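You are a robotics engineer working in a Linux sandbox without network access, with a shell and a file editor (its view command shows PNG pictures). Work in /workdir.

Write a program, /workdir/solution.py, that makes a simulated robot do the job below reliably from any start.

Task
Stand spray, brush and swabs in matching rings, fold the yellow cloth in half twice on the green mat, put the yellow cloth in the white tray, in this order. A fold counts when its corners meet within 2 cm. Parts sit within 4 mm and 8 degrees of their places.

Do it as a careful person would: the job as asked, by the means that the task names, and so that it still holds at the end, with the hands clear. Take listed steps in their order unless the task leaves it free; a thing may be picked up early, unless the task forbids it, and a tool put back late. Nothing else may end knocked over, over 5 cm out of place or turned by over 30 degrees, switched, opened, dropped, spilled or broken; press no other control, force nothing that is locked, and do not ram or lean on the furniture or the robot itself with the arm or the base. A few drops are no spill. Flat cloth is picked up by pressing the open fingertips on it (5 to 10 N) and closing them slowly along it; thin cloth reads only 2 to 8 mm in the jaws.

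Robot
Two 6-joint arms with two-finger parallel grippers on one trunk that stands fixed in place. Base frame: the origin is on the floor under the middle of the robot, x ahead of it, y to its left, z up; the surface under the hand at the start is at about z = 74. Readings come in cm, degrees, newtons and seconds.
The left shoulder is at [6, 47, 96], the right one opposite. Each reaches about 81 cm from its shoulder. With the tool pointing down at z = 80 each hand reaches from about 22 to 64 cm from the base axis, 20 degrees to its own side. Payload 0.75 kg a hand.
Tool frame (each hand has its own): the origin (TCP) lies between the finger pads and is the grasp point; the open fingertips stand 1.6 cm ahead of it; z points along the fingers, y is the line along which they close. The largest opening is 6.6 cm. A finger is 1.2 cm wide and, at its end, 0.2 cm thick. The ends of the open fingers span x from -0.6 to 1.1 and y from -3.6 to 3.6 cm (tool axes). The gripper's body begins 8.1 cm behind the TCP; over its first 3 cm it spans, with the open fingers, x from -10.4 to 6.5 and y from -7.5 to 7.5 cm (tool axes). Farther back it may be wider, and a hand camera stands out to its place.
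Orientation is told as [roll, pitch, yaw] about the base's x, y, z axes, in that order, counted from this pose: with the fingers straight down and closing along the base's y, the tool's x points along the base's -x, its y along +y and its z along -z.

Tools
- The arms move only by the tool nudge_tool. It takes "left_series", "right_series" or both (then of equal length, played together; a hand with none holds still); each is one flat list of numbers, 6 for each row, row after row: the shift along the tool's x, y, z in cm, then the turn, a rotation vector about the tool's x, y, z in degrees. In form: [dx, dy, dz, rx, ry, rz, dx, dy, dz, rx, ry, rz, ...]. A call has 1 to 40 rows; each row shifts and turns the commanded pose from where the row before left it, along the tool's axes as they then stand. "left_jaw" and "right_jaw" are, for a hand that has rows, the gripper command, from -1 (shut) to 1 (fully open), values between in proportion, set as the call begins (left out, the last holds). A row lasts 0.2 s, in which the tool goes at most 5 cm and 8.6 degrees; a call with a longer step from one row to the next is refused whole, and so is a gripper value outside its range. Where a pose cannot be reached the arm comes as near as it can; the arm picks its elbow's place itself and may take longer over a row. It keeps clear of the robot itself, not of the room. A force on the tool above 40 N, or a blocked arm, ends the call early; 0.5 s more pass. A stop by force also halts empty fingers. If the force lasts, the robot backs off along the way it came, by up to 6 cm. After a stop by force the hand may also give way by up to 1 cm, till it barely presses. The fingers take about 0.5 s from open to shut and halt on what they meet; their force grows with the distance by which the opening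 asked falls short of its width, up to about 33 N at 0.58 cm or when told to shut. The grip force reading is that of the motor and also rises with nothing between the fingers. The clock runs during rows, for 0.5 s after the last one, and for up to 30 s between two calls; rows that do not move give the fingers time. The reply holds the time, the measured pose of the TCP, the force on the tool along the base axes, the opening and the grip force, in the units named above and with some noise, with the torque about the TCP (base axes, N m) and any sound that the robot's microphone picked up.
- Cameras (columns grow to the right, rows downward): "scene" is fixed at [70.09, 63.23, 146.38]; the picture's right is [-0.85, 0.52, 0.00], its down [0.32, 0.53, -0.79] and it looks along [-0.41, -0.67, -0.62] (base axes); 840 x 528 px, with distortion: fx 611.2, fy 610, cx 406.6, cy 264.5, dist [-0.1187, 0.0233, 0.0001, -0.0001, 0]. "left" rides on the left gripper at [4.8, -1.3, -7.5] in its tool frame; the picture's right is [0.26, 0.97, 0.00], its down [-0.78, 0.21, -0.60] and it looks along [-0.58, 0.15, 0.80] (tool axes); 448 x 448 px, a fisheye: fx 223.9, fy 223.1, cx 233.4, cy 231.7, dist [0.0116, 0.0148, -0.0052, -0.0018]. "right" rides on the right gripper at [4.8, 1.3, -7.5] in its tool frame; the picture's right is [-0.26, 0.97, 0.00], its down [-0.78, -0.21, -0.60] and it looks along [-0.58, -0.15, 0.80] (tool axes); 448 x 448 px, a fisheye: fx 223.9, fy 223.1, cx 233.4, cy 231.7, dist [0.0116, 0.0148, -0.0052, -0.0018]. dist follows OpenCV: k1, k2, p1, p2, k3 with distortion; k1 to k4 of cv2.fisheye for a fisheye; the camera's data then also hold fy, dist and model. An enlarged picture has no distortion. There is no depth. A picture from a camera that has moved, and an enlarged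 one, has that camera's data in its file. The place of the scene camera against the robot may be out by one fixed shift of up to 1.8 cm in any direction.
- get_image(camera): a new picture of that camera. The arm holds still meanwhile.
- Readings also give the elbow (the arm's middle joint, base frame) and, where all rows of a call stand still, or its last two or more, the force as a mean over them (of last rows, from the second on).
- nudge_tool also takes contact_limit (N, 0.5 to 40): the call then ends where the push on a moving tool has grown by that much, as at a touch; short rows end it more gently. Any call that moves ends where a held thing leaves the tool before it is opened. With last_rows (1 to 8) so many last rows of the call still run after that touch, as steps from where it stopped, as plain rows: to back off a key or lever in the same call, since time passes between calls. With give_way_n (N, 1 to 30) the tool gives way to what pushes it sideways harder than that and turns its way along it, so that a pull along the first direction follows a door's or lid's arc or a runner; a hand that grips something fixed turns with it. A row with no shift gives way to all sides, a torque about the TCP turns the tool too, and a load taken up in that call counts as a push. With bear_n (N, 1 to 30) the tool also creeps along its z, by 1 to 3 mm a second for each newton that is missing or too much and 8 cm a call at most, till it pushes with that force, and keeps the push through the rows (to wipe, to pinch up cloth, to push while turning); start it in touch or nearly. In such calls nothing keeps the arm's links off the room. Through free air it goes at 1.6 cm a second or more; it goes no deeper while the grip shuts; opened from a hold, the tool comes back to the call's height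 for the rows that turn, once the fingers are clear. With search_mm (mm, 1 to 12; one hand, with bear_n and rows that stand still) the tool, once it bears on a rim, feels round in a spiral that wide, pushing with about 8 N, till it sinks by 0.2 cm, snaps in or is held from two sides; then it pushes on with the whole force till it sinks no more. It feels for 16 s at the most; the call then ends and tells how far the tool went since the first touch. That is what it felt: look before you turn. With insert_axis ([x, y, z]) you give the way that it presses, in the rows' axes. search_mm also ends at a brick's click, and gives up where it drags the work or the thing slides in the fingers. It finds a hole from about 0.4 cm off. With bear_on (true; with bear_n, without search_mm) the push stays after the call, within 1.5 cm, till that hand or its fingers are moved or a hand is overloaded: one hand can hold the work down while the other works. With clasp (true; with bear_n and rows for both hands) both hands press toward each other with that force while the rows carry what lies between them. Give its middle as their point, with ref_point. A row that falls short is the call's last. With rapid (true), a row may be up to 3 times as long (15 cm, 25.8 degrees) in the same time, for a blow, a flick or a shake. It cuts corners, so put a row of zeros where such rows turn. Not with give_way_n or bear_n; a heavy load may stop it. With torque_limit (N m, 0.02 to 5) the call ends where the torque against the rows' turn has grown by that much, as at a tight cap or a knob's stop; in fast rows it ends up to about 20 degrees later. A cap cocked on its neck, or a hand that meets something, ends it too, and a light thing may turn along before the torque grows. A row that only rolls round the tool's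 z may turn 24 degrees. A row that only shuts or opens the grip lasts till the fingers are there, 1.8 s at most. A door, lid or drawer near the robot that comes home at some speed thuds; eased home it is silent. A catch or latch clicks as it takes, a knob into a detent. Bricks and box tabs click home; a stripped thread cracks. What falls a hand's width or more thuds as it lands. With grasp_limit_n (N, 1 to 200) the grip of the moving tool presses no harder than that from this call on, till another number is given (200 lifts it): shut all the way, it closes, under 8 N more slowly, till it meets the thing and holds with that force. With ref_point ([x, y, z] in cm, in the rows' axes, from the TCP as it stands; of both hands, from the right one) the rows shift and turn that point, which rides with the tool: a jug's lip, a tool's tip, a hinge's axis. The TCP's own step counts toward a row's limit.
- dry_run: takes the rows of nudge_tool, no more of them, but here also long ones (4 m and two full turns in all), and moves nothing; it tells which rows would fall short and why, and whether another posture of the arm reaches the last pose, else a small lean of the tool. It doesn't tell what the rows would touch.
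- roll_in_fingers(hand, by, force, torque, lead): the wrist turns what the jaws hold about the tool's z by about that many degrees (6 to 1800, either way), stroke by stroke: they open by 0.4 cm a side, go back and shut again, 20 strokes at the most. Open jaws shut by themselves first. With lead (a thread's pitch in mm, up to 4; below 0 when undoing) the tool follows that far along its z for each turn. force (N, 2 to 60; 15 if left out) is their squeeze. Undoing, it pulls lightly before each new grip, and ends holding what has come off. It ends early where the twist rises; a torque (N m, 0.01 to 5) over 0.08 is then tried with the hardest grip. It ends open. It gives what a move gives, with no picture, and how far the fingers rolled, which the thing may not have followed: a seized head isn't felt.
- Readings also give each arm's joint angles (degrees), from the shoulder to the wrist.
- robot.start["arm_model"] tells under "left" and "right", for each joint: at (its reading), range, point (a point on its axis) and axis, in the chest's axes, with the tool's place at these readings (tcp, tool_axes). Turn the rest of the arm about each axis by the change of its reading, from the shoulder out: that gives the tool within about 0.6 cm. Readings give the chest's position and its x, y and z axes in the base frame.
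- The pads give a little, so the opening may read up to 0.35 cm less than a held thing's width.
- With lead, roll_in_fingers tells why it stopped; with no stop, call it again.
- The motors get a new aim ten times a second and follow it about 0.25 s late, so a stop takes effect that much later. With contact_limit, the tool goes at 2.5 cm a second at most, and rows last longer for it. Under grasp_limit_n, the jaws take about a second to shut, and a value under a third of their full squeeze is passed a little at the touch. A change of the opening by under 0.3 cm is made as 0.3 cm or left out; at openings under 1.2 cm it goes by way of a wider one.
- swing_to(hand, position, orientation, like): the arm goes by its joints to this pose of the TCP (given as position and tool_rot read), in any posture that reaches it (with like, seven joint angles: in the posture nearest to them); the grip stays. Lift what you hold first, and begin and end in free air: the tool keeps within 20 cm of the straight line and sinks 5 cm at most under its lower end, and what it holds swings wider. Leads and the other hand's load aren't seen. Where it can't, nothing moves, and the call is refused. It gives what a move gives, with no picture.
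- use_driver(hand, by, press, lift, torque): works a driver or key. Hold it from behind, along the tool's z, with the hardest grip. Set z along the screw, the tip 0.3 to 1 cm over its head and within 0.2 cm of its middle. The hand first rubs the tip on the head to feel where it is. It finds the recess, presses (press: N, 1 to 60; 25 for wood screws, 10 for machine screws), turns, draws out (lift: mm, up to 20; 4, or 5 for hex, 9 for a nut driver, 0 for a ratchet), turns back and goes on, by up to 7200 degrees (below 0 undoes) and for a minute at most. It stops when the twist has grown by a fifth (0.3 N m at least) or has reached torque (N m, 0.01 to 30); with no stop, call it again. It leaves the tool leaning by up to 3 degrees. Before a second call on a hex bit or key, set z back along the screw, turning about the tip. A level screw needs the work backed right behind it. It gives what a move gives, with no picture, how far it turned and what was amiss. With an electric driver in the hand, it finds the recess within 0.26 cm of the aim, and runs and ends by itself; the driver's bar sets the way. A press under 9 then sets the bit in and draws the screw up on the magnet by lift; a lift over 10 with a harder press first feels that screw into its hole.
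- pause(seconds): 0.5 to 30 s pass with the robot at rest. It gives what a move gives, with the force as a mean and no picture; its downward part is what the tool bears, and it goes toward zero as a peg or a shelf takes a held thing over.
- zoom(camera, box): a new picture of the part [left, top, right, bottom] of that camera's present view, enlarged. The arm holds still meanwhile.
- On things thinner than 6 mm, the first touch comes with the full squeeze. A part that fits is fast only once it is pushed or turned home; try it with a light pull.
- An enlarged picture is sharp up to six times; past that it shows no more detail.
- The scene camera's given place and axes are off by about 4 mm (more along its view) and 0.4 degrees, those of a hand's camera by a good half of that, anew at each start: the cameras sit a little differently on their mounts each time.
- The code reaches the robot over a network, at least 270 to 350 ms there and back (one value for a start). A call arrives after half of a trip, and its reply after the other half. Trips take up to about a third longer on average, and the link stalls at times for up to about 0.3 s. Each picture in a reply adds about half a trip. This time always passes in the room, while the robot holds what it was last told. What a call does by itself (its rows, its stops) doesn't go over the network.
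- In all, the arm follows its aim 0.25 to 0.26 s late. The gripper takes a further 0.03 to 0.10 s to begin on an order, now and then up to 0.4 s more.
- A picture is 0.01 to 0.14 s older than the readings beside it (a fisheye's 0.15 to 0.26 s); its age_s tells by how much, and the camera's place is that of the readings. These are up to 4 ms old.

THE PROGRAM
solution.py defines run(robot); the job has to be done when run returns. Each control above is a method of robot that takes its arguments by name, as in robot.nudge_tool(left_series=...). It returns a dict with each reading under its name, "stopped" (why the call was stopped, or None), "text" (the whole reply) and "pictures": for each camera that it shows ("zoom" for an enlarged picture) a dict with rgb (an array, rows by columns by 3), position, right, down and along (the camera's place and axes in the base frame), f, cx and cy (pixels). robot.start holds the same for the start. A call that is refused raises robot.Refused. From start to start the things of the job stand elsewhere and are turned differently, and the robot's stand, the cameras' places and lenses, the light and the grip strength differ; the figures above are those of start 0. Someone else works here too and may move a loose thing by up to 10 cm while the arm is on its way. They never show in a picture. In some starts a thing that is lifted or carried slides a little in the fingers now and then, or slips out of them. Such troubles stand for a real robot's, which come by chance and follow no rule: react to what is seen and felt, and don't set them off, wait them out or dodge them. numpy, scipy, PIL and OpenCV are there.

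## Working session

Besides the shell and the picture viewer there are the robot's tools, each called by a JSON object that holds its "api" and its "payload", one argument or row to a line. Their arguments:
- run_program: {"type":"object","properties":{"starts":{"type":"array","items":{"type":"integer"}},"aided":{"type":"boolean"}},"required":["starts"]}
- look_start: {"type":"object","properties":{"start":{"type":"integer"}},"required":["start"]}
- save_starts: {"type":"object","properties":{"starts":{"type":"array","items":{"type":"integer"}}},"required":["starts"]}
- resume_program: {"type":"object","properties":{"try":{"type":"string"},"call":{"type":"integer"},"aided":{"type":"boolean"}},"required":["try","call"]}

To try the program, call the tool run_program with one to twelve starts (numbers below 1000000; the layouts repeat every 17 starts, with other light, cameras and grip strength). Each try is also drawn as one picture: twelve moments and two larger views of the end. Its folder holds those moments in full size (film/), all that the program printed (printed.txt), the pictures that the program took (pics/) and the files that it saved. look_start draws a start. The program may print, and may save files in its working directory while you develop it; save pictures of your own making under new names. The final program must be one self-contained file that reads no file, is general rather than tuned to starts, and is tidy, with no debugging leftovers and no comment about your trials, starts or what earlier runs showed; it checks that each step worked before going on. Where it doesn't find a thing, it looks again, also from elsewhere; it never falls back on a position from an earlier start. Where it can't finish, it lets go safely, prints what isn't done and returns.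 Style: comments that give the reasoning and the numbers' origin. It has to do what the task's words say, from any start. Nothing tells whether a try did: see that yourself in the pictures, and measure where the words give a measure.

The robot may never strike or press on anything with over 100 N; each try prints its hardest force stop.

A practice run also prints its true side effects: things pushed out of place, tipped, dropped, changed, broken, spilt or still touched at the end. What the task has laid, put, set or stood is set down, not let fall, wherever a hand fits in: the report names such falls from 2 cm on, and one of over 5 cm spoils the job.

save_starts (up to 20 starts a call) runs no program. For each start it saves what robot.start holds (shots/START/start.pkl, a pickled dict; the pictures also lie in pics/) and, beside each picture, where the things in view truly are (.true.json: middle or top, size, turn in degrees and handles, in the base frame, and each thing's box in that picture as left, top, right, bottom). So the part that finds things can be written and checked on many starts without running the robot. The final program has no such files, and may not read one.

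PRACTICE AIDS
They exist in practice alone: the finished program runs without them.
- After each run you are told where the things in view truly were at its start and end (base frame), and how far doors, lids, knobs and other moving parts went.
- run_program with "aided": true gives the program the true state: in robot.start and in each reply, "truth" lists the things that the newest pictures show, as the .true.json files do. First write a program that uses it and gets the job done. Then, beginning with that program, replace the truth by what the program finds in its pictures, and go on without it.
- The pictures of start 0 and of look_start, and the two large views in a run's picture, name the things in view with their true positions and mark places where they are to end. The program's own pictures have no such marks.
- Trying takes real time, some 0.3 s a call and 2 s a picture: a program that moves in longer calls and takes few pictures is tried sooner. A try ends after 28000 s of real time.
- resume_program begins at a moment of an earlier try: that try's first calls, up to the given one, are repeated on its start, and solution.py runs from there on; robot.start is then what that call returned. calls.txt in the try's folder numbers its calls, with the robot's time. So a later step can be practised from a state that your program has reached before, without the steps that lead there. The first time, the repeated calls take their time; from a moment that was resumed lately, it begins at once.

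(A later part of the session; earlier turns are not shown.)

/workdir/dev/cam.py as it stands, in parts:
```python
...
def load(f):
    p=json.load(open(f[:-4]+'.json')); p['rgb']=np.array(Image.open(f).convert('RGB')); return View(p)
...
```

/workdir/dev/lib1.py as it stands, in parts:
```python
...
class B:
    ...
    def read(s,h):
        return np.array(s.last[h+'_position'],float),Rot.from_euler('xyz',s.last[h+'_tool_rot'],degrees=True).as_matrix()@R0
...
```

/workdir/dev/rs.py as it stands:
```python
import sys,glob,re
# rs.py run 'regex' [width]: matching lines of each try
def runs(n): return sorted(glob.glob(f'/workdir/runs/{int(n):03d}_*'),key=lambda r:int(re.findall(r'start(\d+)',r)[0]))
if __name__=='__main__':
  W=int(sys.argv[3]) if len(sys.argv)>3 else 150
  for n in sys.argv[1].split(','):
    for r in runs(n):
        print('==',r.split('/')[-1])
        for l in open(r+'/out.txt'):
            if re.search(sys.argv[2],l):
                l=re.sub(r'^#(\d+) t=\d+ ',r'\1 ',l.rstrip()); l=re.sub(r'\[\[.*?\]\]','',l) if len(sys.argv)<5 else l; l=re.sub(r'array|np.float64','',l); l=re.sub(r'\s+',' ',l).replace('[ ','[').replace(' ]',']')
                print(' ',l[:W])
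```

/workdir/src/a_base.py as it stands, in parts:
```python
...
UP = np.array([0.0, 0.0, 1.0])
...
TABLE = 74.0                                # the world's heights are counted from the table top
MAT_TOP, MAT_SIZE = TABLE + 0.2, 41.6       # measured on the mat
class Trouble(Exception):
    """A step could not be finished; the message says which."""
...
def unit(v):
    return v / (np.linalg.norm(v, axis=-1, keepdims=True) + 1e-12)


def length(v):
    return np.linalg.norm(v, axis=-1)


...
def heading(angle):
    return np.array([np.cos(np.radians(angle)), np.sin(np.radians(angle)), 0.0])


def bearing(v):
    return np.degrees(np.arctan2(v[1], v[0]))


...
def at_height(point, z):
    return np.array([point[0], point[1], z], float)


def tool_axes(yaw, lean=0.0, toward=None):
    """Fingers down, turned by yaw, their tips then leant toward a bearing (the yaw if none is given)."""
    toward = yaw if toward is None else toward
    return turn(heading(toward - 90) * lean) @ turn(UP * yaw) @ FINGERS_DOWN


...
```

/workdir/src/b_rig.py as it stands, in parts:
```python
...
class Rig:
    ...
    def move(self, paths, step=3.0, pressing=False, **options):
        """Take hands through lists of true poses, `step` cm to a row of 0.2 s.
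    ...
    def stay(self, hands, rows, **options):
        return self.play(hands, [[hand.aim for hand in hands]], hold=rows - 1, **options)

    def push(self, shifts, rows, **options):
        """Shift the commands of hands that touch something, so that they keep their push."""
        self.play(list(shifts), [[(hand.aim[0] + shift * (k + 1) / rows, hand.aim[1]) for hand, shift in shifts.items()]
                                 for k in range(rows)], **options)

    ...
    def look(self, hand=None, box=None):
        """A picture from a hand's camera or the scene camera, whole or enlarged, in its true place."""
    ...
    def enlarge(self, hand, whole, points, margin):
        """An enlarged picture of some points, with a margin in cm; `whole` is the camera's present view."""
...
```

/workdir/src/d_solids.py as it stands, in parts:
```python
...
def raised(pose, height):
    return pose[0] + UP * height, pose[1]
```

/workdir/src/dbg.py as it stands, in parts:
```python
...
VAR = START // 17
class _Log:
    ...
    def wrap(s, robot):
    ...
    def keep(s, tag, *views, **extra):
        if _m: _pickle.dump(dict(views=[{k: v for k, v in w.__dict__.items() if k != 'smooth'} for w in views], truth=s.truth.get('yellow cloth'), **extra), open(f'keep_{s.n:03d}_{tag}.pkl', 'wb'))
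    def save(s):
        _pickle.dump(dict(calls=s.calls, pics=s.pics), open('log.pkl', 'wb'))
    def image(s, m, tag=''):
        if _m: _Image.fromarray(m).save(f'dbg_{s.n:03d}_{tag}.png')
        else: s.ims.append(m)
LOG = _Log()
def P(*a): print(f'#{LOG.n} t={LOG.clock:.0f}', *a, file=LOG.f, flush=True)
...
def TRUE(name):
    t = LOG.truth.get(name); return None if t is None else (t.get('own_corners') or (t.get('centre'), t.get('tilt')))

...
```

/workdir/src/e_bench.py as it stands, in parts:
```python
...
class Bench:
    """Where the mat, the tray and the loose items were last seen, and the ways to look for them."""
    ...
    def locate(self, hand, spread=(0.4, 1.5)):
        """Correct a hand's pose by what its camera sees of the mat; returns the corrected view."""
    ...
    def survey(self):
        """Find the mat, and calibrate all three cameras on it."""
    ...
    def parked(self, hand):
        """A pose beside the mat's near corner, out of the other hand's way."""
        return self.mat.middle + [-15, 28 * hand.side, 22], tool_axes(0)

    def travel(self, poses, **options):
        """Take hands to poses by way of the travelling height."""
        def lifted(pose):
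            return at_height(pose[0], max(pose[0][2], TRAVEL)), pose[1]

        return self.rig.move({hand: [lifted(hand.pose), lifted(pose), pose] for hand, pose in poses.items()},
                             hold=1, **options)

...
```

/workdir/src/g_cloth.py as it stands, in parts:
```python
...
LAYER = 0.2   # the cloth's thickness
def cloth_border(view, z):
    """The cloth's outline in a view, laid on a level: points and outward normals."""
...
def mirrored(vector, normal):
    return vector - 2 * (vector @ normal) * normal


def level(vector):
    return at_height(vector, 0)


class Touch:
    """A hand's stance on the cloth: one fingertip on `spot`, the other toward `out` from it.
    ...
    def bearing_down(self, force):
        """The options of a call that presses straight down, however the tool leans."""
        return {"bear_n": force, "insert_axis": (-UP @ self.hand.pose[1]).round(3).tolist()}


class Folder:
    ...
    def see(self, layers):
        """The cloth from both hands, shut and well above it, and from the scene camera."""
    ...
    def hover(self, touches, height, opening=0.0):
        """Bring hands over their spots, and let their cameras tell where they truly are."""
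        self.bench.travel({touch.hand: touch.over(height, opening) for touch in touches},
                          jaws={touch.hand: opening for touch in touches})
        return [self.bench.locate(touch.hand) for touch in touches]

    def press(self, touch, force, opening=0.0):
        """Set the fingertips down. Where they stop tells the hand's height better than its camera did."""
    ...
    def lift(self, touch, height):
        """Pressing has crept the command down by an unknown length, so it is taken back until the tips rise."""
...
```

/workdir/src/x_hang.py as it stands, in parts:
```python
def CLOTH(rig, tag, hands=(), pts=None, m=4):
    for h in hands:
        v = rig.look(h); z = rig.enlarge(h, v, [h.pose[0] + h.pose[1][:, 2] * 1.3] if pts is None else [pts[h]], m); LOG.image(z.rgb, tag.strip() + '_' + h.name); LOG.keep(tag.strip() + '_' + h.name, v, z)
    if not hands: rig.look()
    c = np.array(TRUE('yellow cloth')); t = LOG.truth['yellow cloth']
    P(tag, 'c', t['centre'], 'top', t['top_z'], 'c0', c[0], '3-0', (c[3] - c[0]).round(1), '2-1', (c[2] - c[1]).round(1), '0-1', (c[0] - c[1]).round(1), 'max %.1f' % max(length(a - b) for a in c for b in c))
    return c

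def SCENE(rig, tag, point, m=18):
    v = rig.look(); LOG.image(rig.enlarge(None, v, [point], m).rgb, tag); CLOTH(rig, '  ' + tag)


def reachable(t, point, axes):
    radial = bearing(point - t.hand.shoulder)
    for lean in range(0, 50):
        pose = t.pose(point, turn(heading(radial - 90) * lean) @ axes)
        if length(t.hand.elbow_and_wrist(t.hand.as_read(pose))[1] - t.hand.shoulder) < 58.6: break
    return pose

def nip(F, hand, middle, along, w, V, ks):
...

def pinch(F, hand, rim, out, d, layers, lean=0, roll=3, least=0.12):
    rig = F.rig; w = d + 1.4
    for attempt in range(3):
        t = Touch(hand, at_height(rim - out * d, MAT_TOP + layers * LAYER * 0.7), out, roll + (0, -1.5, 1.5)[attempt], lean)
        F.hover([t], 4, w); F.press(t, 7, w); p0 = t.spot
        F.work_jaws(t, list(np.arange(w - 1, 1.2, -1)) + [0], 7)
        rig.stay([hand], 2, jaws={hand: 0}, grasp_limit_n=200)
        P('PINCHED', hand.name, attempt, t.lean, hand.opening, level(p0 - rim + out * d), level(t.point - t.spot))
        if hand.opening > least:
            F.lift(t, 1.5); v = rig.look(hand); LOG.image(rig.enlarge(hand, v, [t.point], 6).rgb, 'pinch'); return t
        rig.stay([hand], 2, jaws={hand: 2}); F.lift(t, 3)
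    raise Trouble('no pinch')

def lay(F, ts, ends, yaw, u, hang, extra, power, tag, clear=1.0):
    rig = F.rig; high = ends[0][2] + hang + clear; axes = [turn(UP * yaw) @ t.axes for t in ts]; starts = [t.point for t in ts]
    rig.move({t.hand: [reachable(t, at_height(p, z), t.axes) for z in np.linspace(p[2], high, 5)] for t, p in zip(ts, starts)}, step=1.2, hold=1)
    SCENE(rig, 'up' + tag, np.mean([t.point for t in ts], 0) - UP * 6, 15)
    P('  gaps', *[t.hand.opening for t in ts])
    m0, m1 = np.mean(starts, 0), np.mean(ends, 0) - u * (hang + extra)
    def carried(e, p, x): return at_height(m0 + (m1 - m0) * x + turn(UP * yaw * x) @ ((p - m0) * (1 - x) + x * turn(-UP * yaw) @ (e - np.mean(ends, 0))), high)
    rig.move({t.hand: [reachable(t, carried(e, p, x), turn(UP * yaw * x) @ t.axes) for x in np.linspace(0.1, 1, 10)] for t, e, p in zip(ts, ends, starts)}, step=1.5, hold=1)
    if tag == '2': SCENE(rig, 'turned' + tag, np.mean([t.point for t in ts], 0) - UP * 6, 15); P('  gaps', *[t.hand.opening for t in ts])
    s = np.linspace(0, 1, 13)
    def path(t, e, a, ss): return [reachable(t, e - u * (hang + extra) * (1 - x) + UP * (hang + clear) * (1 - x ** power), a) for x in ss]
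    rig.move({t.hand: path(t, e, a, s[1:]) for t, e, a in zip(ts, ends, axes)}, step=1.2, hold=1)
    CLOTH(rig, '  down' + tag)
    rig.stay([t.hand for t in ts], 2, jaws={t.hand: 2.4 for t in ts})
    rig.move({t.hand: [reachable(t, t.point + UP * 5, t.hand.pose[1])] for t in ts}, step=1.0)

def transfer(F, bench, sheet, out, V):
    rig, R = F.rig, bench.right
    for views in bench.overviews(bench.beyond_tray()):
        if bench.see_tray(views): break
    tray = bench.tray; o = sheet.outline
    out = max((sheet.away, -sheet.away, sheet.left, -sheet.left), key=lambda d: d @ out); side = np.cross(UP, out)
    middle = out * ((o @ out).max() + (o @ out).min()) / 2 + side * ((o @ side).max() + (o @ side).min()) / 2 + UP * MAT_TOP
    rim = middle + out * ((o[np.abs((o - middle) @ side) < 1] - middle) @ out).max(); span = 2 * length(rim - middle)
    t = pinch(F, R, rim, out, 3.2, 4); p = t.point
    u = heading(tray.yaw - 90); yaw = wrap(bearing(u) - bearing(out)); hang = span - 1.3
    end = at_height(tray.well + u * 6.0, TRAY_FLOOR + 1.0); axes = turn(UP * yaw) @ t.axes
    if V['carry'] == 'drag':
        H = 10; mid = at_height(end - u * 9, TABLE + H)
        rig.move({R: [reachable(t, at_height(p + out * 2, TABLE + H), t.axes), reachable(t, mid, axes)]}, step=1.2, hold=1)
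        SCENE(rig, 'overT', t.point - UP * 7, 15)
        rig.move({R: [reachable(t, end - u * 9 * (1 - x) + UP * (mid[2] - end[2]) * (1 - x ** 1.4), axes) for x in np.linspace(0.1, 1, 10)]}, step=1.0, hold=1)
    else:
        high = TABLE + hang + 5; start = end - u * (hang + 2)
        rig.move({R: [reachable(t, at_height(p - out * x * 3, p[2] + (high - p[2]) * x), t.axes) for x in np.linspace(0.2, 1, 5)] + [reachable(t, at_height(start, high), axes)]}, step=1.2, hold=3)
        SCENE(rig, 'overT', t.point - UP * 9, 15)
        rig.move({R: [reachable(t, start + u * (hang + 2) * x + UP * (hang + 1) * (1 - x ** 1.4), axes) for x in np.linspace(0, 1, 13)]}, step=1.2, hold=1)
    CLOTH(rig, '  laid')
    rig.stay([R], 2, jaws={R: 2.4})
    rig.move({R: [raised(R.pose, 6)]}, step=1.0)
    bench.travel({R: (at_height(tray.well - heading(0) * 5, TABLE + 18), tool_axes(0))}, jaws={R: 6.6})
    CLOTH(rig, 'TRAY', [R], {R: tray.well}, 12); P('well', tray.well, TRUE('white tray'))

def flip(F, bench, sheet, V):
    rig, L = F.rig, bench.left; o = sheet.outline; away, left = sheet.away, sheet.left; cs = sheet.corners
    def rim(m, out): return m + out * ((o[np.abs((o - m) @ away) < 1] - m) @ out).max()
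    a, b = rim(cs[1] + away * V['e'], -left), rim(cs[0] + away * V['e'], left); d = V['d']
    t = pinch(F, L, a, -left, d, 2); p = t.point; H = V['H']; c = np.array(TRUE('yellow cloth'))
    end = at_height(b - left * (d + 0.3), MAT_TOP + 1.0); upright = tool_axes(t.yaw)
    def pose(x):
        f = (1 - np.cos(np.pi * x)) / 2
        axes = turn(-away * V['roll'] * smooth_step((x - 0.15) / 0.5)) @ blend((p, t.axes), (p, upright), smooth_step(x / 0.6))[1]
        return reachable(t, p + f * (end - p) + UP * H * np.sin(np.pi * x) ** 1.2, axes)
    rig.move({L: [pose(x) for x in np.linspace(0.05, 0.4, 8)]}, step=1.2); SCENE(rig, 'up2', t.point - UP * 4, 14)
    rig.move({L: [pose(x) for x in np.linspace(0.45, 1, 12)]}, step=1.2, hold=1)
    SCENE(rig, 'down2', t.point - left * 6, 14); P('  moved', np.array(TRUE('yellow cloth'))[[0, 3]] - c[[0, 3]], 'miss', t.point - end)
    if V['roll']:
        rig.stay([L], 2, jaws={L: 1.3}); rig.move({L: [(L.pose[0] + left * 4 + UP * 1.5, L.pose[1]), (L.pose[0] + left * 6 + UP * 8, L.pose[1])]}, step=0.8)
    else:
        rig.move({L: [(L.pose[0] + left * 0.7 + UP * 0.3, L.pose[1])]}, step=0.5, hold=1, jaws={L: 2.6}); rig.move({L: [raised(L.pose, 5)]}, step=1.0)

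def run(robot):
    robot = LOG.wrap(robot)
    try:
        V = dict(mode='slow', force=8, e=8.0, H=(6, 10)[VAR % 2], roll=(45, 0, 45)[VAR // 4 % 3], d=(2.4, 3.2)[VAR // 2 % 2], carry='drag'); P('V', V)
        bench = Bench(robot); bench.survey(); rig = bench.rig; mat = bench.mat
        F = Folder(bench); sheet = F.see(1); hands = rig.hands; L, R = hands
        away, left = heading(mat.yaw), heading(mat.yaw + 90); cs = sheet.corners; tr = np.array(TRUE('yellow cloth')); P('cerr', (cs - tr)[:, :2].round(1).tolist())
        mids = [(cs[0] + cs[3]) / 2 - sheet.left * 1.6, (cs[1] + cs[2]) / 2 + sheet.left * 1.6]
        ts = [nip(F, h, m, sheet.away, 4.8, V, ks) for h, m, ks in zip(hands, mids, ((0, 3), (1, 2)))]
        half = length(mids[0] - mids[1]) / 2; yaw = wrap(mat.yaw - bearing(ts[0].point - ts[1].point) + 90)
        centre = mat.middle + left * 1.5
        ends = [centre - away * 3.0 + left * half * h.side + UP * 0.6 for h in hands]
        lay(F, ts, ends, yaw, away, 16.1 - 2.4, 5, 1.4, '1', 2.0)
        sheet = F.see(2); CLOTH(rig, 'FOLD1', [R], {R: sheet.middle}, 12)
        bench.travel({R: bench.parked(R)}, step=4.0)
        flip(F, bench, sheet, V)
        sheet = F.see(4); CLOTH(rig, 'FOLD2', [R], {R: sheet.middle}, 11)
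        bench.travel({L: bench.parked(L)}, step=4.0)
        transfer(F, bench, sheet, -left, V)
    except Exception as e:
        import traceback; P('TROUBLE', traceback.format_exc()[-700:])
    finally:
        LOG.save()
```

View /tmp/m.png

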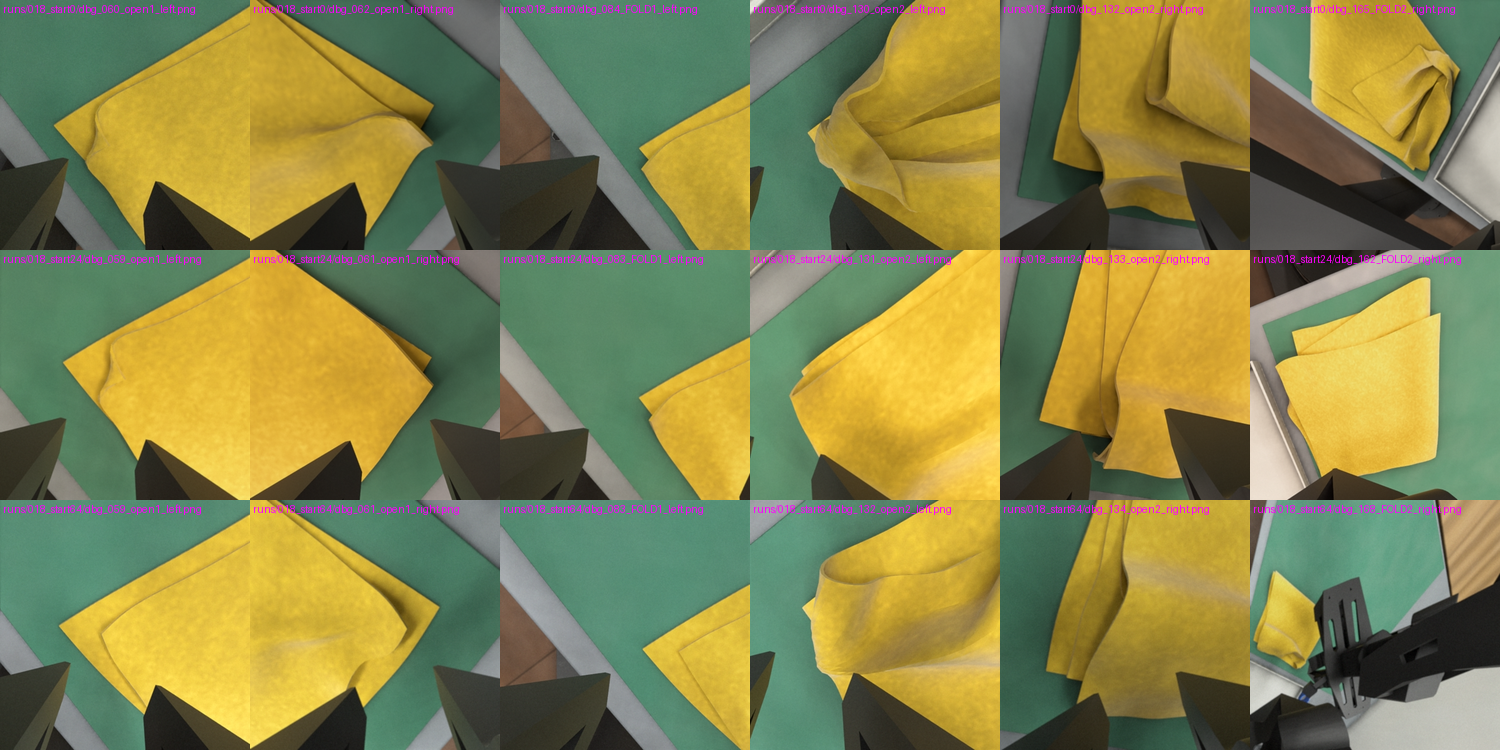

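```bash
cd /workdir; for r in 022 023; do python3 dev/rs.py $r 'PINCHED|FOLD2' 150 | sed -E 's/ c \[[^]]*\]//; s/ c0 \[[^]]*\]//' | cut -c1-120; done; python3 - <<'E'
import pickle,numpy as np
s=pickle.load(open('/workdir/shots/0/start.pkl','rb'))
print(s['arm_model']['left'])
E
```

```text
== 022_start0
  53 PINCHED right 0 0 0.29 [-0.05 0.13 0.] [0.1 -0.19 0.]
  82 FOLD2 top 77.8 3-0 [1.6 -0.2 0.] 2-1 [1.9 -0.2 0.5] 0-1 [3. -3.3 0.1] max 5.8
  96 PINCHED right 0 0 0.42 [0.31 -0.25 0.] [0.19 0.07 0.]
== 022_start24
  67 PINCHED right 0 0 0.0 [-0.15 0.03 0.] [-0.09 0.02 0.]
  78 PINCHED right 1 0 0.39 [0.16 0.12 0.] [0.18 -0.25 0.]
  107 FOLD2 top 77.7 3-0 [1.2 0.2 -0.2] 2-1 [-0.1 -4.4 2.1] 0-1 [-1.2 -8.3 -0.4] max 8.4
  124 PINCHED right 0 34 0.99 [0.16 0.51 0.] [0.13 -2.03 0.]
== 022_start38
  53 PINCHED right 0 0 0.78 [-0.06 0.12 0.] [0.16 -0.12 0.]
  82 FOLD2 top 77.1 3-0 [0.6 -0.8 -0.2] 2-1 [-6.5 -24.7 -0.4] 0-1 [-2.4 -5.5 -0.2] max 25.5
  99 PINCHED right 0 0 0.22 [0.12 -0.03 0.] [0.01 -0.08 0.]
== 022_start64
  68 PINCHED right 0 0 0.67 [0.04 0.1 0.] [0.19 -0.18 0.]
  97 FOLD2 top 79.4 3-0 [1.7 1.2 -0.2] 2-1 [-1.1 -1.7 -5.1] 0-1 [-0.9 -3.5 -4.9] max 6.1
  111 PINCHED right 0 0 0.32 [-0.03 -0.03 0.] [0.25 -0. 0.]
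== 022_start70
  69 PINCHED right 0 0 0.7 [0.04 0.08 0.] [0.17 -0.14 0.]
  98 FOLD2 top 76.6 3-0 [0.6 -0.4 -0.2] 2-1 [-0.4 -1.1 0.1] 0-1 [0.2 -0.9 -0.2] max 1.6
  112 PINCHED right 0 0 0.3 [0.04 0.15 0.] [0.02 0.15 0.]
== 022_start100
  89 PINCHED right 0 0 0.3 [-0.07 0.24 0.] [0.06 -0.29 0.]
  118 FOLD2 top 77.6 3-0 [0.2 -1.9 0.] 2-1 [3.2 0.6 1.8] 0-1 [2.6 -2.4 0.] max 5.2
  132 PINCHED right 0 0 0.33 [0.31 0.03 0.] [0.37 -0.01 0.]
== 022_start105
  54 PINCHED right 0 0 0.23 [0. 0.04 0.] [0.33 -0.13 0.]
  78 FOLD2 top 77.6 3-0 [0.9 0.1 -0.2] 2-1 [0.6 -0.9 0.3] 0-1 [0.5 -4. -0.1] max 4.2
  92 PINCHED right 0 0 0.46 [0.07 0.01 0.] [0.43 -0.2 0.]
== 022_start128
  114 PINCHED right 0 0 0.0 [0.03 0.1 0.] [0.06 0.19 0.]
  126 PINCHED right 1 0 0.07 [-0.07 0.04 0.] [0.12 0. 0.]
  137 PINCHED right 2 0 0.24 [-0.04 0.06 0.] [0.44 -3.11 0.]
  166 FOLD2 top 77.7 3-0 [10.6 16.3 -0.1] 2-1 [1.7 1.2 0.2] 0-1 [-4.3 14.3 0.3] max 31.2
  195 PINCHED right 0 0 0.29 [-0.04 0.05 0.] [0.19 -0.05 0.]
== 022_start141
  53 PINCHED right 0 0 0.8 [-0.14 0.17 0.] [0.38 -0.19 0.]
  82 FOLD2 top 77.1 3-0 [1.4 0.2 -0.2] 2-1 [-9.5 -21.5 -4.3] 0-1 [-3.7 -7. -1.2] max 23.9
  96 PINCHED right 0 0 0.24 [0.06 -0. 0.] [0.14 -0.07 0.]
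== 022_start153
  89 PINCHED right 0 0 0.27 [0.06 0. 0.] [0.18 -0.23 0.]
  118 FOLD2 top 78.0 3-0 [0.5 -0.6 -0.2] 2-1 [0.5 -1. 1.4] 0-1 [1.3 -3.6 0.2] max 4.6
  132 PINCHED right 0 0 0.34 [0.11 0.14 0.] [0.42 -0.12 0.]
== 022_start177
  54 PINCHED right 0 0 0.26 [0.17 0.13 0.] [0.26 -0.09 0.]
  83 FOLD2 top 78.3 3-0 [0.9 -0.3 -0.1] 2-1 [-4.5 1.1 2.1] 0-1 [-2.4 -0.7 -0.1] max 5.1
  97 PINCHED right 0 18 0.42 [0.33 -0. 0.] [-0.04 -0.71 0.]
== 022_start191
  67 PINCHED right 0 0 0.29 [0.22 -0.13 0.] [0.2 -0.22 0.]
  96 FOLD2 top 76.1 3-0 [0.6 -0.3 -0.1] 2-1 [0.6 -1.2 0.2] 0-1 [1.7 -6.6 0.1] max 7.3
  110 PINCHED right 0 4 0.83 [0.25 0.21 0.] [0.26 -0.95 0.]
== 023_start0
  52 PINCHED left 0 14 0.19 [0.28 -0.05 0.] [-0.23 -0.1 0.]
  71 FOLD2 top 77.1 3-0 [1.9 2.1 -0.1] 2-1 [-8.3 -20.3 -1.8] 0-1 [-3.6 -0.1 -1.1] max 23.3
  85 PINCHED right 0 0 0.21 [0. -0.14 0.] [-0.05 -0.01 0.]
== 023_start18
  52 PINCHED left 0 28 0.12 [0.17 -0.77 0.] [-0.02 -0.02 0.]
  62 PINCHED left 1 22 0.19 [0.19 -0.51 0.] [-0.2 -0.17 0.]
  82 FOLD2 top 76.8 3-0 [1.6 0.3 -0.2] 2-1 [-5.9 -17.6 -0.6] 0-1 [-1.9 0.2 -0.2] max 18.9
  96 PINCHED right 0 0 0.31 [0.35 -0.03 0.] [0.15 -0.62 0.]
== 023_start37
  53 PINCHED left 0 22 0.32 [0.33 -0.74 0.] [-0.17 -0.16 0.]
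  73 FOLD2 top 78.9 3-0 [1. 0.2 -0.2] 2-1 [-9. -7.2 -0.5] 0-1 [-7.2 10.6 -0.3] max 18.2
  87 PINCHED right 0 4 0.38 [0.16 -0.18 0.] [0.45 -1.16 0.]
== 023_start57
  53 PINCHED left 0 16 0.82 [0.33 -0.33 0.] [-0.3 -0.21 0.]
  73 FOLD2 top 92.9 3-0 [1.4 1.7 -0.2] 2-1 [3.9 0.6 -15.8] 0-1 [-4. 5.2 -17.2] max 18.9
  87 PINCHED right 0 46 0.0 [1.01 -3.92 0.] [-0.01 -2.34 0.]
  98 PINCHED right 1 46 0.0 [1.01 -6.42 0.] [0.07 -1.49 0.]
  109 PINCHED right 2 46 0.0 [2.09 -9.11 0.] [-0.08 -1.29 0.]
== 023_start75
  52 PINCHED left 0 18 0.73 [0.15 -0.46 0.] [-0.27 -0.31 0.]
  72 FOLD2 top 77.5 3-0 [1.3 1.2 -0.2] 2-1 [-2.9 -2.2 -0.2] 0-1 [-3.4 -2.3 -0.3] max 4.1
  86 PINCHED right 0 46 0.0 [-0.13 -0.74 0.] [-0.16 -2.31 0.]
  97 PINCHED right 1 46 0.05 [-0.35 -0.71 0.] [-0.07 -2.11 0.]
  108 PINCHED right 2 46 0.05 [0.18 -0.12 0.] [-0.29 -2.27 0.]
== 023_start93
  52 PINCHED left 0 24 0.17 [0.3 -0.19 0.] [-0.15 -0.15 0.]
  72 FOLD2 top 77.8 3-0 [1.2 0.2 -0.2] 2-1 [-8.9 -11.3 -0.3] 0-1 [-6. 7. -0.1] max 18.9
  86 PINCHED right 0 8 0.25 [0.09 0.05 0.] [0.14 -0.67 0.]
== 023_start111
  53 PINCHED left 0 12 0.2 [0.28 -0.71 0.] [-0.02 -0.11 0.]
  73 FOLD2 top 77.5 3-0 [2.1 2.6 0.] 2-1 [-8.9 -21.4 -3.] 0-1 [-4.9 -1.1 -2.6] max 23.7
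  87 PINCHED right 0 0 0.21 [0.18 -0.1 0.] [0.28 -0.24 0.]
== 023_start129
  53 PINCHED left 0 22 0.81 [0.29 -0.38 0.] [-0.12 -0.2 0.]
  73 FOLD2 top 78.2 3-0 [0.8 0. -0.2] 2-1 [-0.5 0.7 -0.4] 0-1 [-2.3 7.4 -2.6] max 8.2
  87 PINCHED right 0 46 0.0 [0.16 -0.61 0.] [-0.14 -2.26 0.]
  98 PINCHED right 1 46 0.0 [0.25 -0.17 0.] [-0.11 -2.43 0.]
  109 PINCHED right 2 46 0.0 [0.06 0.04 0.] [-0.06 -2.32 0.]
== 023_start147
  52 PINCHED left 0 26 0.26 [0.14 0.15 0.] [-0.13 -0.06 0.]
  71 FOLD2 top 77.0 3-0 [0.7 -0.1 -0.2] 2-1 [-3.4 0.5 1.6] 0-1 [-7.1 -0.2 0.2] max 7.1
  85 PINCHED right 0 46 0.0 [0.41 0.13 0.] [-0.19 -2.39 0.]
  99 PINCHED right 1 46 0.0 [-0.12 -0.14 0.] [-0.11 -2.08 0.]
  114 PINCHED right 2 46 0.0 [-0.16 0.3 0.] [-0.27 -1.98 0.]
== 023_start165
  91 PINCHED left 0 16 0.19 [0.3 0.02 0.] [-0.03 -0.06 0.]
  111 FOLD2 top 77.9 3-0 [1.9 2.8 -0.1] 2-1 [-12.9 -20.4 -2.7] 0-1 [-6.2 -1.3 -2.6] max 24.3
  125 PINCHED right 0 0 0.23 [-0.02 -0.01 0.] [0.02 -0.07 0.]
== 023_start183
  53 PINCHED left 0 20 0.22 [0.09 -0.25 0.] [-0.02 -0.78 0.]
  72 FOLD2 top 77.3 3-0 [1.6 0.6 -0.1] 2-1 [1.2 -2.1 0.1] 0-1 [-1.3 -0.3 -0.3] max 3.1
  86 PINCHED right 0 24 0.34 [0.44 0.08 0.] [0.51 -1.36 0.]
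== 023_start201
  53 PINCHED left 0 16 0.86 [0.19 -0.33 0.] [-0.12 -0.25 0.]
  73 FOLD2 top 94.0 3-0 [1.2 0.8 -0.2] 2-1 [-7.7 -0.3 -19.5] 0-1 [-3. -0.7 -19.4] max 21.0
  87 PINCHED right 0 42 0.0 [0.17 -0.28 0.] [0.15 -2.52 0.]
  98 PINCHED right 1 46 0.04 [0.12 -0.37 0.] [0.22 -2.54 0.]
  109 PINCHED right 2 44 0.0 [-0.05 0.24 0.] [0.08 -2.38 0.]
{'at': [62.05, 27.97, 0.0, 51.51, 0.02, 101.31, 62.0], 'range': [[-175.0, 175.0], [-104.0, 70.0], [0.0, 0.0], [2.0, 178.0], [-175.0, 175.0], [-105.0, 126.0], [-175.0, 175.0]], 'point': [[6.0, 47.0, -4.81], [6.0, 47.0, 0.0], [6.0, 47.0, 0.0], [15.06, 29.93, 23.7], [24.28, 12.56, 27.36], [28.89, 3.87, 29.18], [28.82, 4.0, 18.71]], 'axis': [[0.0, 0.0, -1.0], [0.8833, 0.4687, 0.0], [0.0, 0.0, 0.0], [0.8833, 0.4687, 0.0], [-0.4608, 0.8685, -0.1826], [0.8834, 0.4687, -0.0003], [0.0067, -0.012, 0.9999]], 'slides': [False, False, False, False, False, False, False], 'tcp': [28.76, 4.11, 9.21], 'tool_axes': [[-1.0, 0.0001, 0.0059], [0.0001, 0.9999, 0.012], [-0.0059, 0.012, -0.9999]]}
```

```bash
cd /workdir; cat src/a_base.py src/c_mat.py
```

```text
import copy

import cv2
import numpy as np
from scipy.spatial import cKDTree
from scipy.spatial.transform import Rotation

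# Lengths are in cm and angles in degrees throughout. A pose is a pair (point, 3 x 3 axes).
UP = np.array([0.0, 0.0, 1.0])
FINGERS_DOWN = np.diag([-1.0, 1.0, -1.0])   # the tool's axes at roll = pitch = yaw = 0
TABLE = 74.0                                # the world's heights are counted from the table top
MAT_TOP, MAT_SIZE = TABLE + 0.2, 41.6       # measured on the mat


class Trouble(Exception):
    """A step could not be finished; the message says which."""


# ---------------------------------------------------------------- geometry

def unit(v):
    return v / (np.linalg.norm(v, axis=-1, keepdims=True) + 1e-12)


def length(v):
    return np.linalg.norm(v, axis=-1)


def turn(vector):
    return Rotation.from_rotvec(vector, degrees=True).as_matrix()


def turn_vector(matrix):
    return Rotation.from_matrix(matrix).as_rotvec(degrees=True)


def turn_between(a, b):
    """The shortest turn that takes direction a to direction b."""
    return turn(unit(np.cross(a, b)) * np.degrees(np.arccos(np.clip(unit(a) @ unit(b), -1, 1))))


def across(axis, toward):
    """The direction square to an axis that lies nearest to another direction."""
    return unit(toward - (toward @ axis) * axis)


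def heading(angle):
    return np.array([np.cos(np.radians(angle)), np.sin(np.radians(angle)), 0.0])


def bearing(v):
    return np.degrees(np.arctan2(v[1], v[0]))


def wrap(angle):
    return (angle + 180) % 360 - 180


def at_height(point, z):
    return np.array([point[0], point[1], z], float)


def tool_axes(yaw, lean=0.0, toward=None):
    """Fingers down, turned by yaw, their tips then leant toward a bearing (the yaw if none is given)."""
    toward = yaw if toward is None else toward
    return turn(heading(toward - 90) * lean) @ turn(UP * yaw) @ FINGERS_DOWN


def blend(a, b, share):
    """The pose that lies a share of the way from pose a to pose b."""
    return a[0] + share * (b[0] - a[0]), turn(share * turn_vector(b[1] @ a[1].T)) @ a[1]


# ---------------------------------------------------------------- cameras

class View:
    """A picture with its camera model. `blocked` marks pixels that show the camera's own hand."""

    def __init__(self, picture):
        self.rgb = picture["rgb"]
        self.eye = np.array(picture["position"], float)
        axes = np.array([picture["right"], picture["down"], picture["along"]], float).T
        self.axes = Rotation.from_matrix(axes).as_matrix()
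        self.f = np.array([picture["f"], picture.get("fy", picture["f"])], float)
        self.centre = np.array([picture["cx"], picture["cy"]], float)
        self.fisheye = picture.get("model") == "fisheye"
        self.dist = np.array(picture.get("dist", [0.0] * 5), float)
        self.size = np.array(self.rgb.shape[1::-1])
        self.blocked = np.zeros(self.rgb.shape[:2], np.uint8)
        self.smooth = cv2.GaussianBlur(self.rgb.astype(np.float32), (0, 0), 0.7)

    def moved(self, shift, rotation, about):
        view = copy.copy(self)
        view.eye = about + rotation @ (self.eye - about) + shift
        view.axes = rotation @ self.axes
        return view

    def _stretch(self, r):
        """The lens model's radial factor (OpenCV's; the tangential terms are under 0.1 px)."""
        k, r2 = self.dist, r * r
        if self.fisheye:
            return 1 + r2 * (k[0] + r2 * (k[1] + r2 * (k[2] + r2 * k[3])))
        return 1 + r2 * (k[0] + r2 * k[1])

    def project(self, points):
        local = (np.asarray(points) - self.eye) @ self.axes
        side = length(local[..., :2]) + 1e-9
        angle = np.arctan2(side, local[..., 2])
        # Angles far outside the field of view are capped, where the lens polynomial would fold back.
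        r = np.minimum(angle, 1.6) if self.fisheye else np.tan(np.minimum(angle, 1.0))
        return local[..., :2] * (r * self._stretch(r) / side)[..., None] * self.f + self.centre

    def rays(self, pixels):
        xy = (np.asarray(pixels, float) - self.centre) / self.f
        r = seen = length(xy) + 1e-9
        for _ in range(8):
            r = seen / self._stretch(r)
        angle = r if self.fisheye else np.arctan(r)
        local = np.concatenate([xy * (np.sin(angle) / seen)[..., None], np.cos(angle)[..., None]], -1)
        return local @ self.axes.T

    def on_level(self, pixels, z):
        rays = self.rays(pixels)
        return self.eye + rays * ((z - self.eye[2]) / np.minimum(rays[..., 2], -1e-3))[..., None]

    def sample(self, image, pixels):
        """Bilinear samples of an image, of this picture's size, at pixels of any shape."""
        flat = np.asarray(pixels, np.float32).reshape(-1, 2)
        # remap wants a map of under 32767 pixels a side, so the list is folded into rows.
        rows = np.resize(flat, (len(flat) // 256 + 1, 256, 2)) if len(flat) else np.zeros((1, 256, 2), np.float32)
        values = cv2.remap(np.asarray(image, np.float32), rows[..., 0], rows[..., 1], cv2.INTER_LINEAR)
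        return values.reshape(rows.shape[0] * 256, -1)[:len(flat)].reshape(pixels.shape[:-1] + image.shape[2:])

    def shows(self, points):
        pixels = self.project(points)
        inside = ((pixels > 3) & (pixels < self.size - 4)).all(-1)
        column, row = np.moveaxis(np.clip(pixels, 0, self.size - 1).astype(int), -1, 0)
        return inside & (self.blocked[row, column] == 0)

    def block(self, points, margin=0):
        """Mark the convex hull of some points as hidden, on a copy of the mask."""
        hull = cv2.convexHull(np.clip(self.project(points), -3000, 3000).astype(np.int32))
        self.blocked = cv2.fillConvexPoly(self.blocked.copy(), hull, 1)
        if margin:
            cv2.polylines(self.blocked, [hull], True, 1, 2 * int(margin))

    def colours(self, points):
        """The colours seen at some points, with the grain smoothed."""
        return self.sample(self.smooth, self.project(points))


def hsv(rgb):
    values = np.asarray(rgb, np.float32).reshape(-1, 1, 3) / 255
    return np.moveaxis((cv2.cvtColor(values, cv2.COLOR_RGB2HSV) if len(values) else values).reshape(rgb.shape), -1, 0)


def is_green(rgb):
    """The mat has hue 137 to 162 and saturation 0.3 to 0.45; the table's saturation is under 0.18."""
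    hue, saturation, value = hsv(rgb)
    return (hue > 115) & (hue < 180) & (saturation > 0.22) & (value > 0.22)


def is_yellow(rgb):
    """The cloth has hue 42 to 61 and saturation 0.45 to 0.76; wood lies under hue 38."""
    hue, saturation, value = hsv(rgb)
    return (hue > 38) & (hue < 75) & (saturation > 0.3) & (value > 0.4)


# ---------------------------------------------------------------- the mat as a landmark

def border(view, matches, weights):
    """The border of one colour's area to a fraction of a pixel: pixels, outward normals, colours within and beyond.

    The weights on red, green and blue make a measure that is high on that colour and low on its neighbours.
    """
    area = matches(cv2.GaussianBlur(view.rgb, (0, 0), 1.0)).astype(np.uint8)
    area = cv2.morphologyEx(area, cv2.MORPH_OPEN, np.ones((3, 3), np.uint8))
    contours = [c[:, 0] for c in cv2.findContours(area, cv2.RETR_LIST, cv2.CHAIN_APPROX_NONE)[0] if len(c) > 30]
    pixels = np.concatenate(contours + [np.zeros((1, 2))])[::2]
    soft = cv2.GaussianBlur(area.astype(np.float32), (0, 0), 2)
    normals = -unit(view.sample(np.dstack([cv2.Sobel(soft, -1, 1, 0), cv2.Sobel(soft, -1, 0, 1)]), pixels))
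    steps = np.linspace(-2.5, 3.5, 13)
    profile = view.sample(view.smooth, pixels[:, None] + steps[:, None] * normals[:, None])
    # The edge lies where the measure has fallen half way: the area under its normalised profile.
    chroma = profile @ weights
    high, low = chroma[:, :2].mean(1), chroma[:, -2:].mean(1)
    share = np.clip((chroma - low[:, None]) / np.maximum(high - low, 1)[:, None], 0, 1)
    offset = steps[0] + (share[:, 1:] + share[:, :-1]).sum(1) * (steps[1] - steps[0]) / 2
    keep = (high - low > 0.55 * high) & ((pixels > 5) & (pixels < view.size - 6)).all(1)
    return ((pixels + offset[:, None] * normals)[keep], normals[keep],
            profile[keep, :2].mean(1), profile[keep, -2:].mean(1))


def mat_border(view):
    """Where the green meets the grey table. A darker neighbour is a finger or an arm in front of the mat."""
    pixels, normals, within, beyond = border(view, is_green, np.array([-1.0, 1.0, 0.0]))
    keep = (beyond.max(1) > 0.7 * within.max(1)) & (hsv(beyond)[1] < 0.25)
    return pixels[keep], normals[keep]


def on_level(view, pixels, normals, z):
    """Border pixels and their normals, laid on a level."""
    points = view.on_level(pixels, z)
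    return points, unit(np.cross(UP, view.on_level(pixels + normals[:, ::-1] * [-1, 1], z) - points))


class Mat:
    def __init__(self, middle, yaw):
        self.middle, self.yaw = at_height(middle, MAT_TOP), yaw

    def outline(self):
        steps = np.arange(-MAT_SIZE / 2, MAT_SIZE / 2, 0.1)[:, None]
        normals = [heading(self.yaw + 90 * k) for k in range(4)]
        points = [self.middle + n * MAT_SIZE / 2 + steps * np.cross(UP, n) for n in normals]
        return np.concatenate(points), np.repeat(normals, len(steps), 0)

    def holds(self, points, margin=0.0):
        local = (points - self.middle) @ turn(UP * self.yaw)
        return np.abs(local[..., :2]).max(-1) < MAT_SIZE / 2 + margin


def find_mat(view):
    """The square of the mat's size on which most of the green border lies, or None."""
    points, normals = on_level(view, *mat_border(view), MAT_TOP)
    near = length(points[:, :2]) < 110   # no farther than the arms could work
    points, normals = points[near], normals[near]
    best, most = None, 60
    for yaw in np.arange(-45, 45, 0.5):
        middle, support = np.zeros(3), []
        for axis in (heading(yaw), heading(yaw + 90)):
            facing = normals @ axis
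            votes = (points @ axis - np.sign(facing) * MAT_SIZE / 2)[np.abs(facing) > 0.95]
            if len(votes) < 15:
                break
            # Opposite edges may disagree by 1 cm, as the camera's given height is off by up to 2 cm.
            apart = np.abs(votes[:, None] - votes)
            agree = votes[apart[np.argmax((apart < 1.5).sum(1))] < 1.5]
            middle += axis * agree.mean()
            support.append(np.exp(-(apart / 0.3) ** 2).sum() ** 0.5)
        if len(support) == 2 and sum(support) > most:
            best, most = Mat(middle, yaw), sum(support)
    return best


def register(view, mat, about, spread):
    """The shift and turn (about a point) that lay the mat's border in a view on its known outline.

    spread: how far the camera may be off, in cm and degrees. Also returns the number of points that fit.
    """
    pixels, normals = mat_border(view)
    rays, outward = view.rays(pixels), view.rays(pixels + normals)
    rays, outward = rays[rays[:, 2] < -0.15], outward[rays[:, 2] < -0.15]
    if len(rays) < 30:
        return np.zeros(3), np.eye(3), 0
    points, lines = mat.outline()
    tree, prior, error = cKDTree(points), np.diag(np.repeat(spread, 3) ** -2.0), np.zeros(6)
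    # Each round trusts only points within so many pixels of their line: wide first, then narrow.
    for scale in (25, 15, 10, 6, 4, 2.5, 1.5, 1, 1, 1):
        rotation = turn(error[3:])
        arm = rotation @ (view.eye - about)
        eye, ray, beside = about + arm + error[:3], rays @ rotation.T, outward @ rotation.T
        slant = np.maximum(-ray[:, 2], 0.03)
        apart, nearest = tree.query(eye + ray * ((eye[2] - MAT_TOP) / slant)[:, None])
        sight, normal = points[nearest] - eye, lines[nearest]
        # The miss is the ray's angle to the plane through the eye and the outline's tangent.
        plane = unit(np.cross(np.cross(UP, normal), sight))
        plane *= np.sign((plane * normal).sum(1))[:, None]
        distance = length(sight)[:, None]
        miss = (plane * ray).sum(1) * view.f[0]
        slopes = view.f[0] * np.c_[plane / distance, np.radians(np.cross(ray, plane) + np.cross(arm, plane) / distance)]
        same_side = (unit(beside - ray) * plane).sum(1) > 0.7
        close = apart < 3 * scale * distance[:, 0] / view.f[0] / slant + 0.1
        weights = same_side * close / (1 + (miss / scale) ** 2) ** 2
        weighted = slopes.T * weights / (2 * scale) ** 2
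        error -= np.linalg.solve(weighted @ slopes + prior, weighted @ miss + prior @ error)
    return error[:3], turn(error[3:]), int((weights > 0.25).sum())
```

```bash
cd /workdir/src; cp x_hang.py old/x_hang_023.py; python3 - <<'E'
s=open('x_hang.py').read()
a=s.index('def pinch('); b=s.index('def lay(')
s=s[:a]+'''def rim_in(view, guess, out, z):
    pts, ns = cloth_border(view, z); side = np.cross(UP, out)
    use = (ns @ out > 0.7) & (np.abs((pts - guess) @ side) < 1.5) & (np.abs((pts - guess) @ out) < 2.0)
    return guess + out * np.median((pts[use] - guess) @ out) if use.sum() > 3 else guess

def pinch(F, hand, rim, out, d, layers, roll, force=7, least=0.12):
    rig = F.rig; w = d + 1.1
    for attempt in range(3):
        t = Touch(hand, at_height(rim - out * d, MAT_TOP + layers * LAYER * 0.7), out, roll)
        r = rim_in(F.hover([t], 4, w)[0], rim, out, MAT_TOP + 0.15); P('  rim', r - rim); rim = r; t.spot = at_height(rim - out * d, t.spot[2])
        F.press(t, force, w); p0 = t.spot
        v = rig.look(hand); ims = [rig.enlarge(hand, v, [t.point], 3).rgb]
        for o in list(np.arange(w - 0.7, 1.15, -0.7)) + [0]:
            rig.push({hand: level(t.spot + out * o / 2 - t.point)}, 2, jaws={hand: o}, grasp_limit_n=200, **t.bearing_down(force))
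            if o < 2.5: ims.append(rig.enlarge(hand, v, [t.point], 3).rgb)
        rig.stay([hand], 3, jaws={hand: 0}, grasp_limit_n=200)
        P('PINCHED', hand.name, attempt, t.lean, hand.opening, level(p0 - rim + out * d), level(t.point - t.spot))
        if hand.opening > least:
            t.grip = p0; F.lift(t, 2.5); v = rig.look(hand); ims.append(rig.enlarge(hand, v, [t.point], 5).rgb)
            LOG.image(np.hstack([cv2.resize(m, (260, 260), interpolation=cv2.INTER_AREA) for m in ims[:1] + ims[-4:]]), 'pinch'); LOG.keep('pinch', v); return t
        rig.stay([hand], 2, jaws={hand: 2}); F.lift(t, 3)
    raise Trouble('no pinch')

'''+s[b:]
s=s.replace("t = pinch(F, R, rim, out, 3.2, 4); p = t.point","t = pinch(F, R, rim, out, 3.4, 4, 8); p = t.point")
a=s.index('def flip('); b=s.index('def run(')
s=s[:a]+'''def flip(F, bench, sheet, V):
    rig, R, L, mat = F.rig, bench.right, bench.left, bench.mat; o = sheet.outline
    c = np.array(TRUE('yellow cloth')); c[:, 2] = MAT_TOP; a, b = (c[1] + c[2]) / 2, (c[0] + c[3]) / 2
    left = unit(b - a); away = np.cross(left, UP); m = a + away * V['e']
    rim = m - left * ((o[np.abs((o - m) @ away) < 1] - m) @ -left).max()
    t = pinch(F, R, rim, -left, V['d'], 2, V['roll']); p = t.point; H = V['H']; upright = tool_axes(t.yaw)
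    inset = level(t.grip - a); P('  inset %.2f %.2f' % (inset @ left, inset @ away))
    pull = max((a + b)[1] / 2 - (mat.middle[1] - 17 if mat.middle[1] > 5 else -11), 0)
    p = at_height(t.grip - left * (pull + 0.5), MAT_TOP + 5.5)
    rig.move({R: [t.pose(at_height(t.grip, MAT_TOP + 5), t.axes), t.pose(p, upright)]}, step=1.0, hold=1)
    SCENE(rig, 'pulled', t.point + left * 9, 15)
    c2 = np.array(TRUE('yellow cloth')); b2 = (c2[0] + c2[3]) / 2; P('  dragged', pull, level(b2 - b), R.opening)
    end = at_height(b2 + mirrored(inset, left) - left * V['short'], MAT_TOP + 1.2)
    def pose(x):
        f = (1 - np.cos(np.pi * x)) / 2
        return reachable(t, p + f * (end - p) + UP * (H - 3.3) * np.sin(np.pi * x) ** 1.2, upright)
    rig.move({R: [pose(x) for x in np.linspace(0.05, 0.5, 10)]}, step=1.2); SCENE(rig, 'up2', t.point - UP * 4, 14)
    rig.move({R: [pose(x) for x in np.linspace(0.55, 0.85, 7)]}, step=1.2, hold=1); bench.locate(R)
    rig.move({R: [pose(x) for x in np.linspace(0.9, 1, 3)]}, step=0.8, hold=1)
    SCENE(rig, 'down2', t.point - left * 5, 13); P('  moved', level(np.array(TRUE('yellow cloth'))[0] - c2[0]), 'miss', t.point - end)
    LOG.keep('down2', rig.look(R), rig.look(L), rig.look())
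    rig.move({R: [(R.pose[0] + left * 0.7 + UP * 0.3, R.pose[1])]}, step=0.5, hold=1, jaws={R: 2.6}); rig.move({R: [raised(R.pose, 5)]}, step=1.0)

'''+s[b:]
a=s.index('def run(')
s=s[:a]+'''def run(robot):
    robot = LOG.wrap(robot)
    try:
        V = dict(mode='slow', force=8, e=(8.0, 6.0)[VAR % 2], H=(8, 11)[VAR // 2 % 2], roll=(5.5, 8, 11)[VAR // 4 % 3], d=3.2, short=0.3, carry='drag'); P('V', V)
        bench = Bench(robot); bench.survey(); rig = bench.rig; mat = bench.mat
        F = Folder(bench); sheet = F.see(1); hands = rig.hands; L, R = hands
        away, left = heading(mat.yaw), heading(mat.yaw + 90); cs = np.array(TRUE('yellow cloth'))
        mids = [(cs[0] + cs[3]) / 2 - sheet.left * 1.6 - sheet.away * 0.1, (cs[1] + cs[2]) / 2 + sheet.left * 1.6 + sheet.away * 0.3]
        ts = [nip(F, h, m, sheet.away, 4.8, V, ks) for h, m, ks in zip(hands, mids, ((0, 3), (1, 2)))]
        half = length(mids[0] - mids[1]) / 2; yaw = wrap(mat.yaw - bearing(ts[0].point - ts[1].point) + 90)
        centre = mat.middle - left * 0.5
        ends = [centre - away * 3.5 + left * half * h.side + UP * 0.6 for h in hands]
        lay(F, ts, ends, yaw, away, 16.1 - 2.4, 5, 1.4, '1', 2.0)
        sheet = F.see(2); CLOTH(rig, 'FOLD1', [R], {R: sheet.middle}, 12)
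        bench.travel({L: (at_height([27, mat.middle[1] + 22], TABLE + 17), tool_axes(-60, 20))}, step=4.0)
        flip(F, bench, sheet, V)
        sheet = F.see(4); CLOTH(rig, 'FOLD2', [R], {R: sheet.middle}, 11)
        bench.travel({L: bench.parked(L)}, step=4.0)
        transfer(F, bench, sheet, -left, V)
    except Exception as e:
        import traceback; P('TROUBLE', traceback.format_exc()[-700:])
    finally:
        LOG.save()
'''
open('x_hang.py','w').write(s)
E
./mk.sh b_rig.py c_mat.py d_solids.py e_bench.py f_items.py g_cloth.py x_hang.py; cat mk.sh; cat ../dev/rs.py
```

```text
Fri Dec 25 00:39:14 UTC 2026
#!/bin/bash
cd /workdir/src; cat a_base.py dbg.py "$@" > ../solution.py; python3 -m py_compile ../solution.py && date
import sys,glob,re
# rs.py run 'regex' [width]: matching lines of each try
def runs(n): return sorted(glob.glob(f'/workdir/runs/{int(n):03d}_*'),key=lambda r:int(re.findall(r'start(\d+)',r)[0]))
if __name__=='__main__':
  W=int(sys.argv[3]) if len(sys.argv)>3 else 150
  for n in sys.argv[1].split(','):
    for r in runs(n):
        print('==',r.split('/')[-1])
        for l in open(r+'/out.txt'):
            if re.search(sys.argv[2],l):
                l=re.sub(r'^#(\d+) t=\d+ ',r'\1 ',l.rstrip()); l=re.sub(r'\[\[.*?\]\]','',l) if len(sys.argv)<5 else l; l=re.sub(r'array|np.float64','',l); l=re.sub(r'\s+',' ',l).replace('[ ','[').replace(' ]',']')
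                print(' ',l[:W])
```

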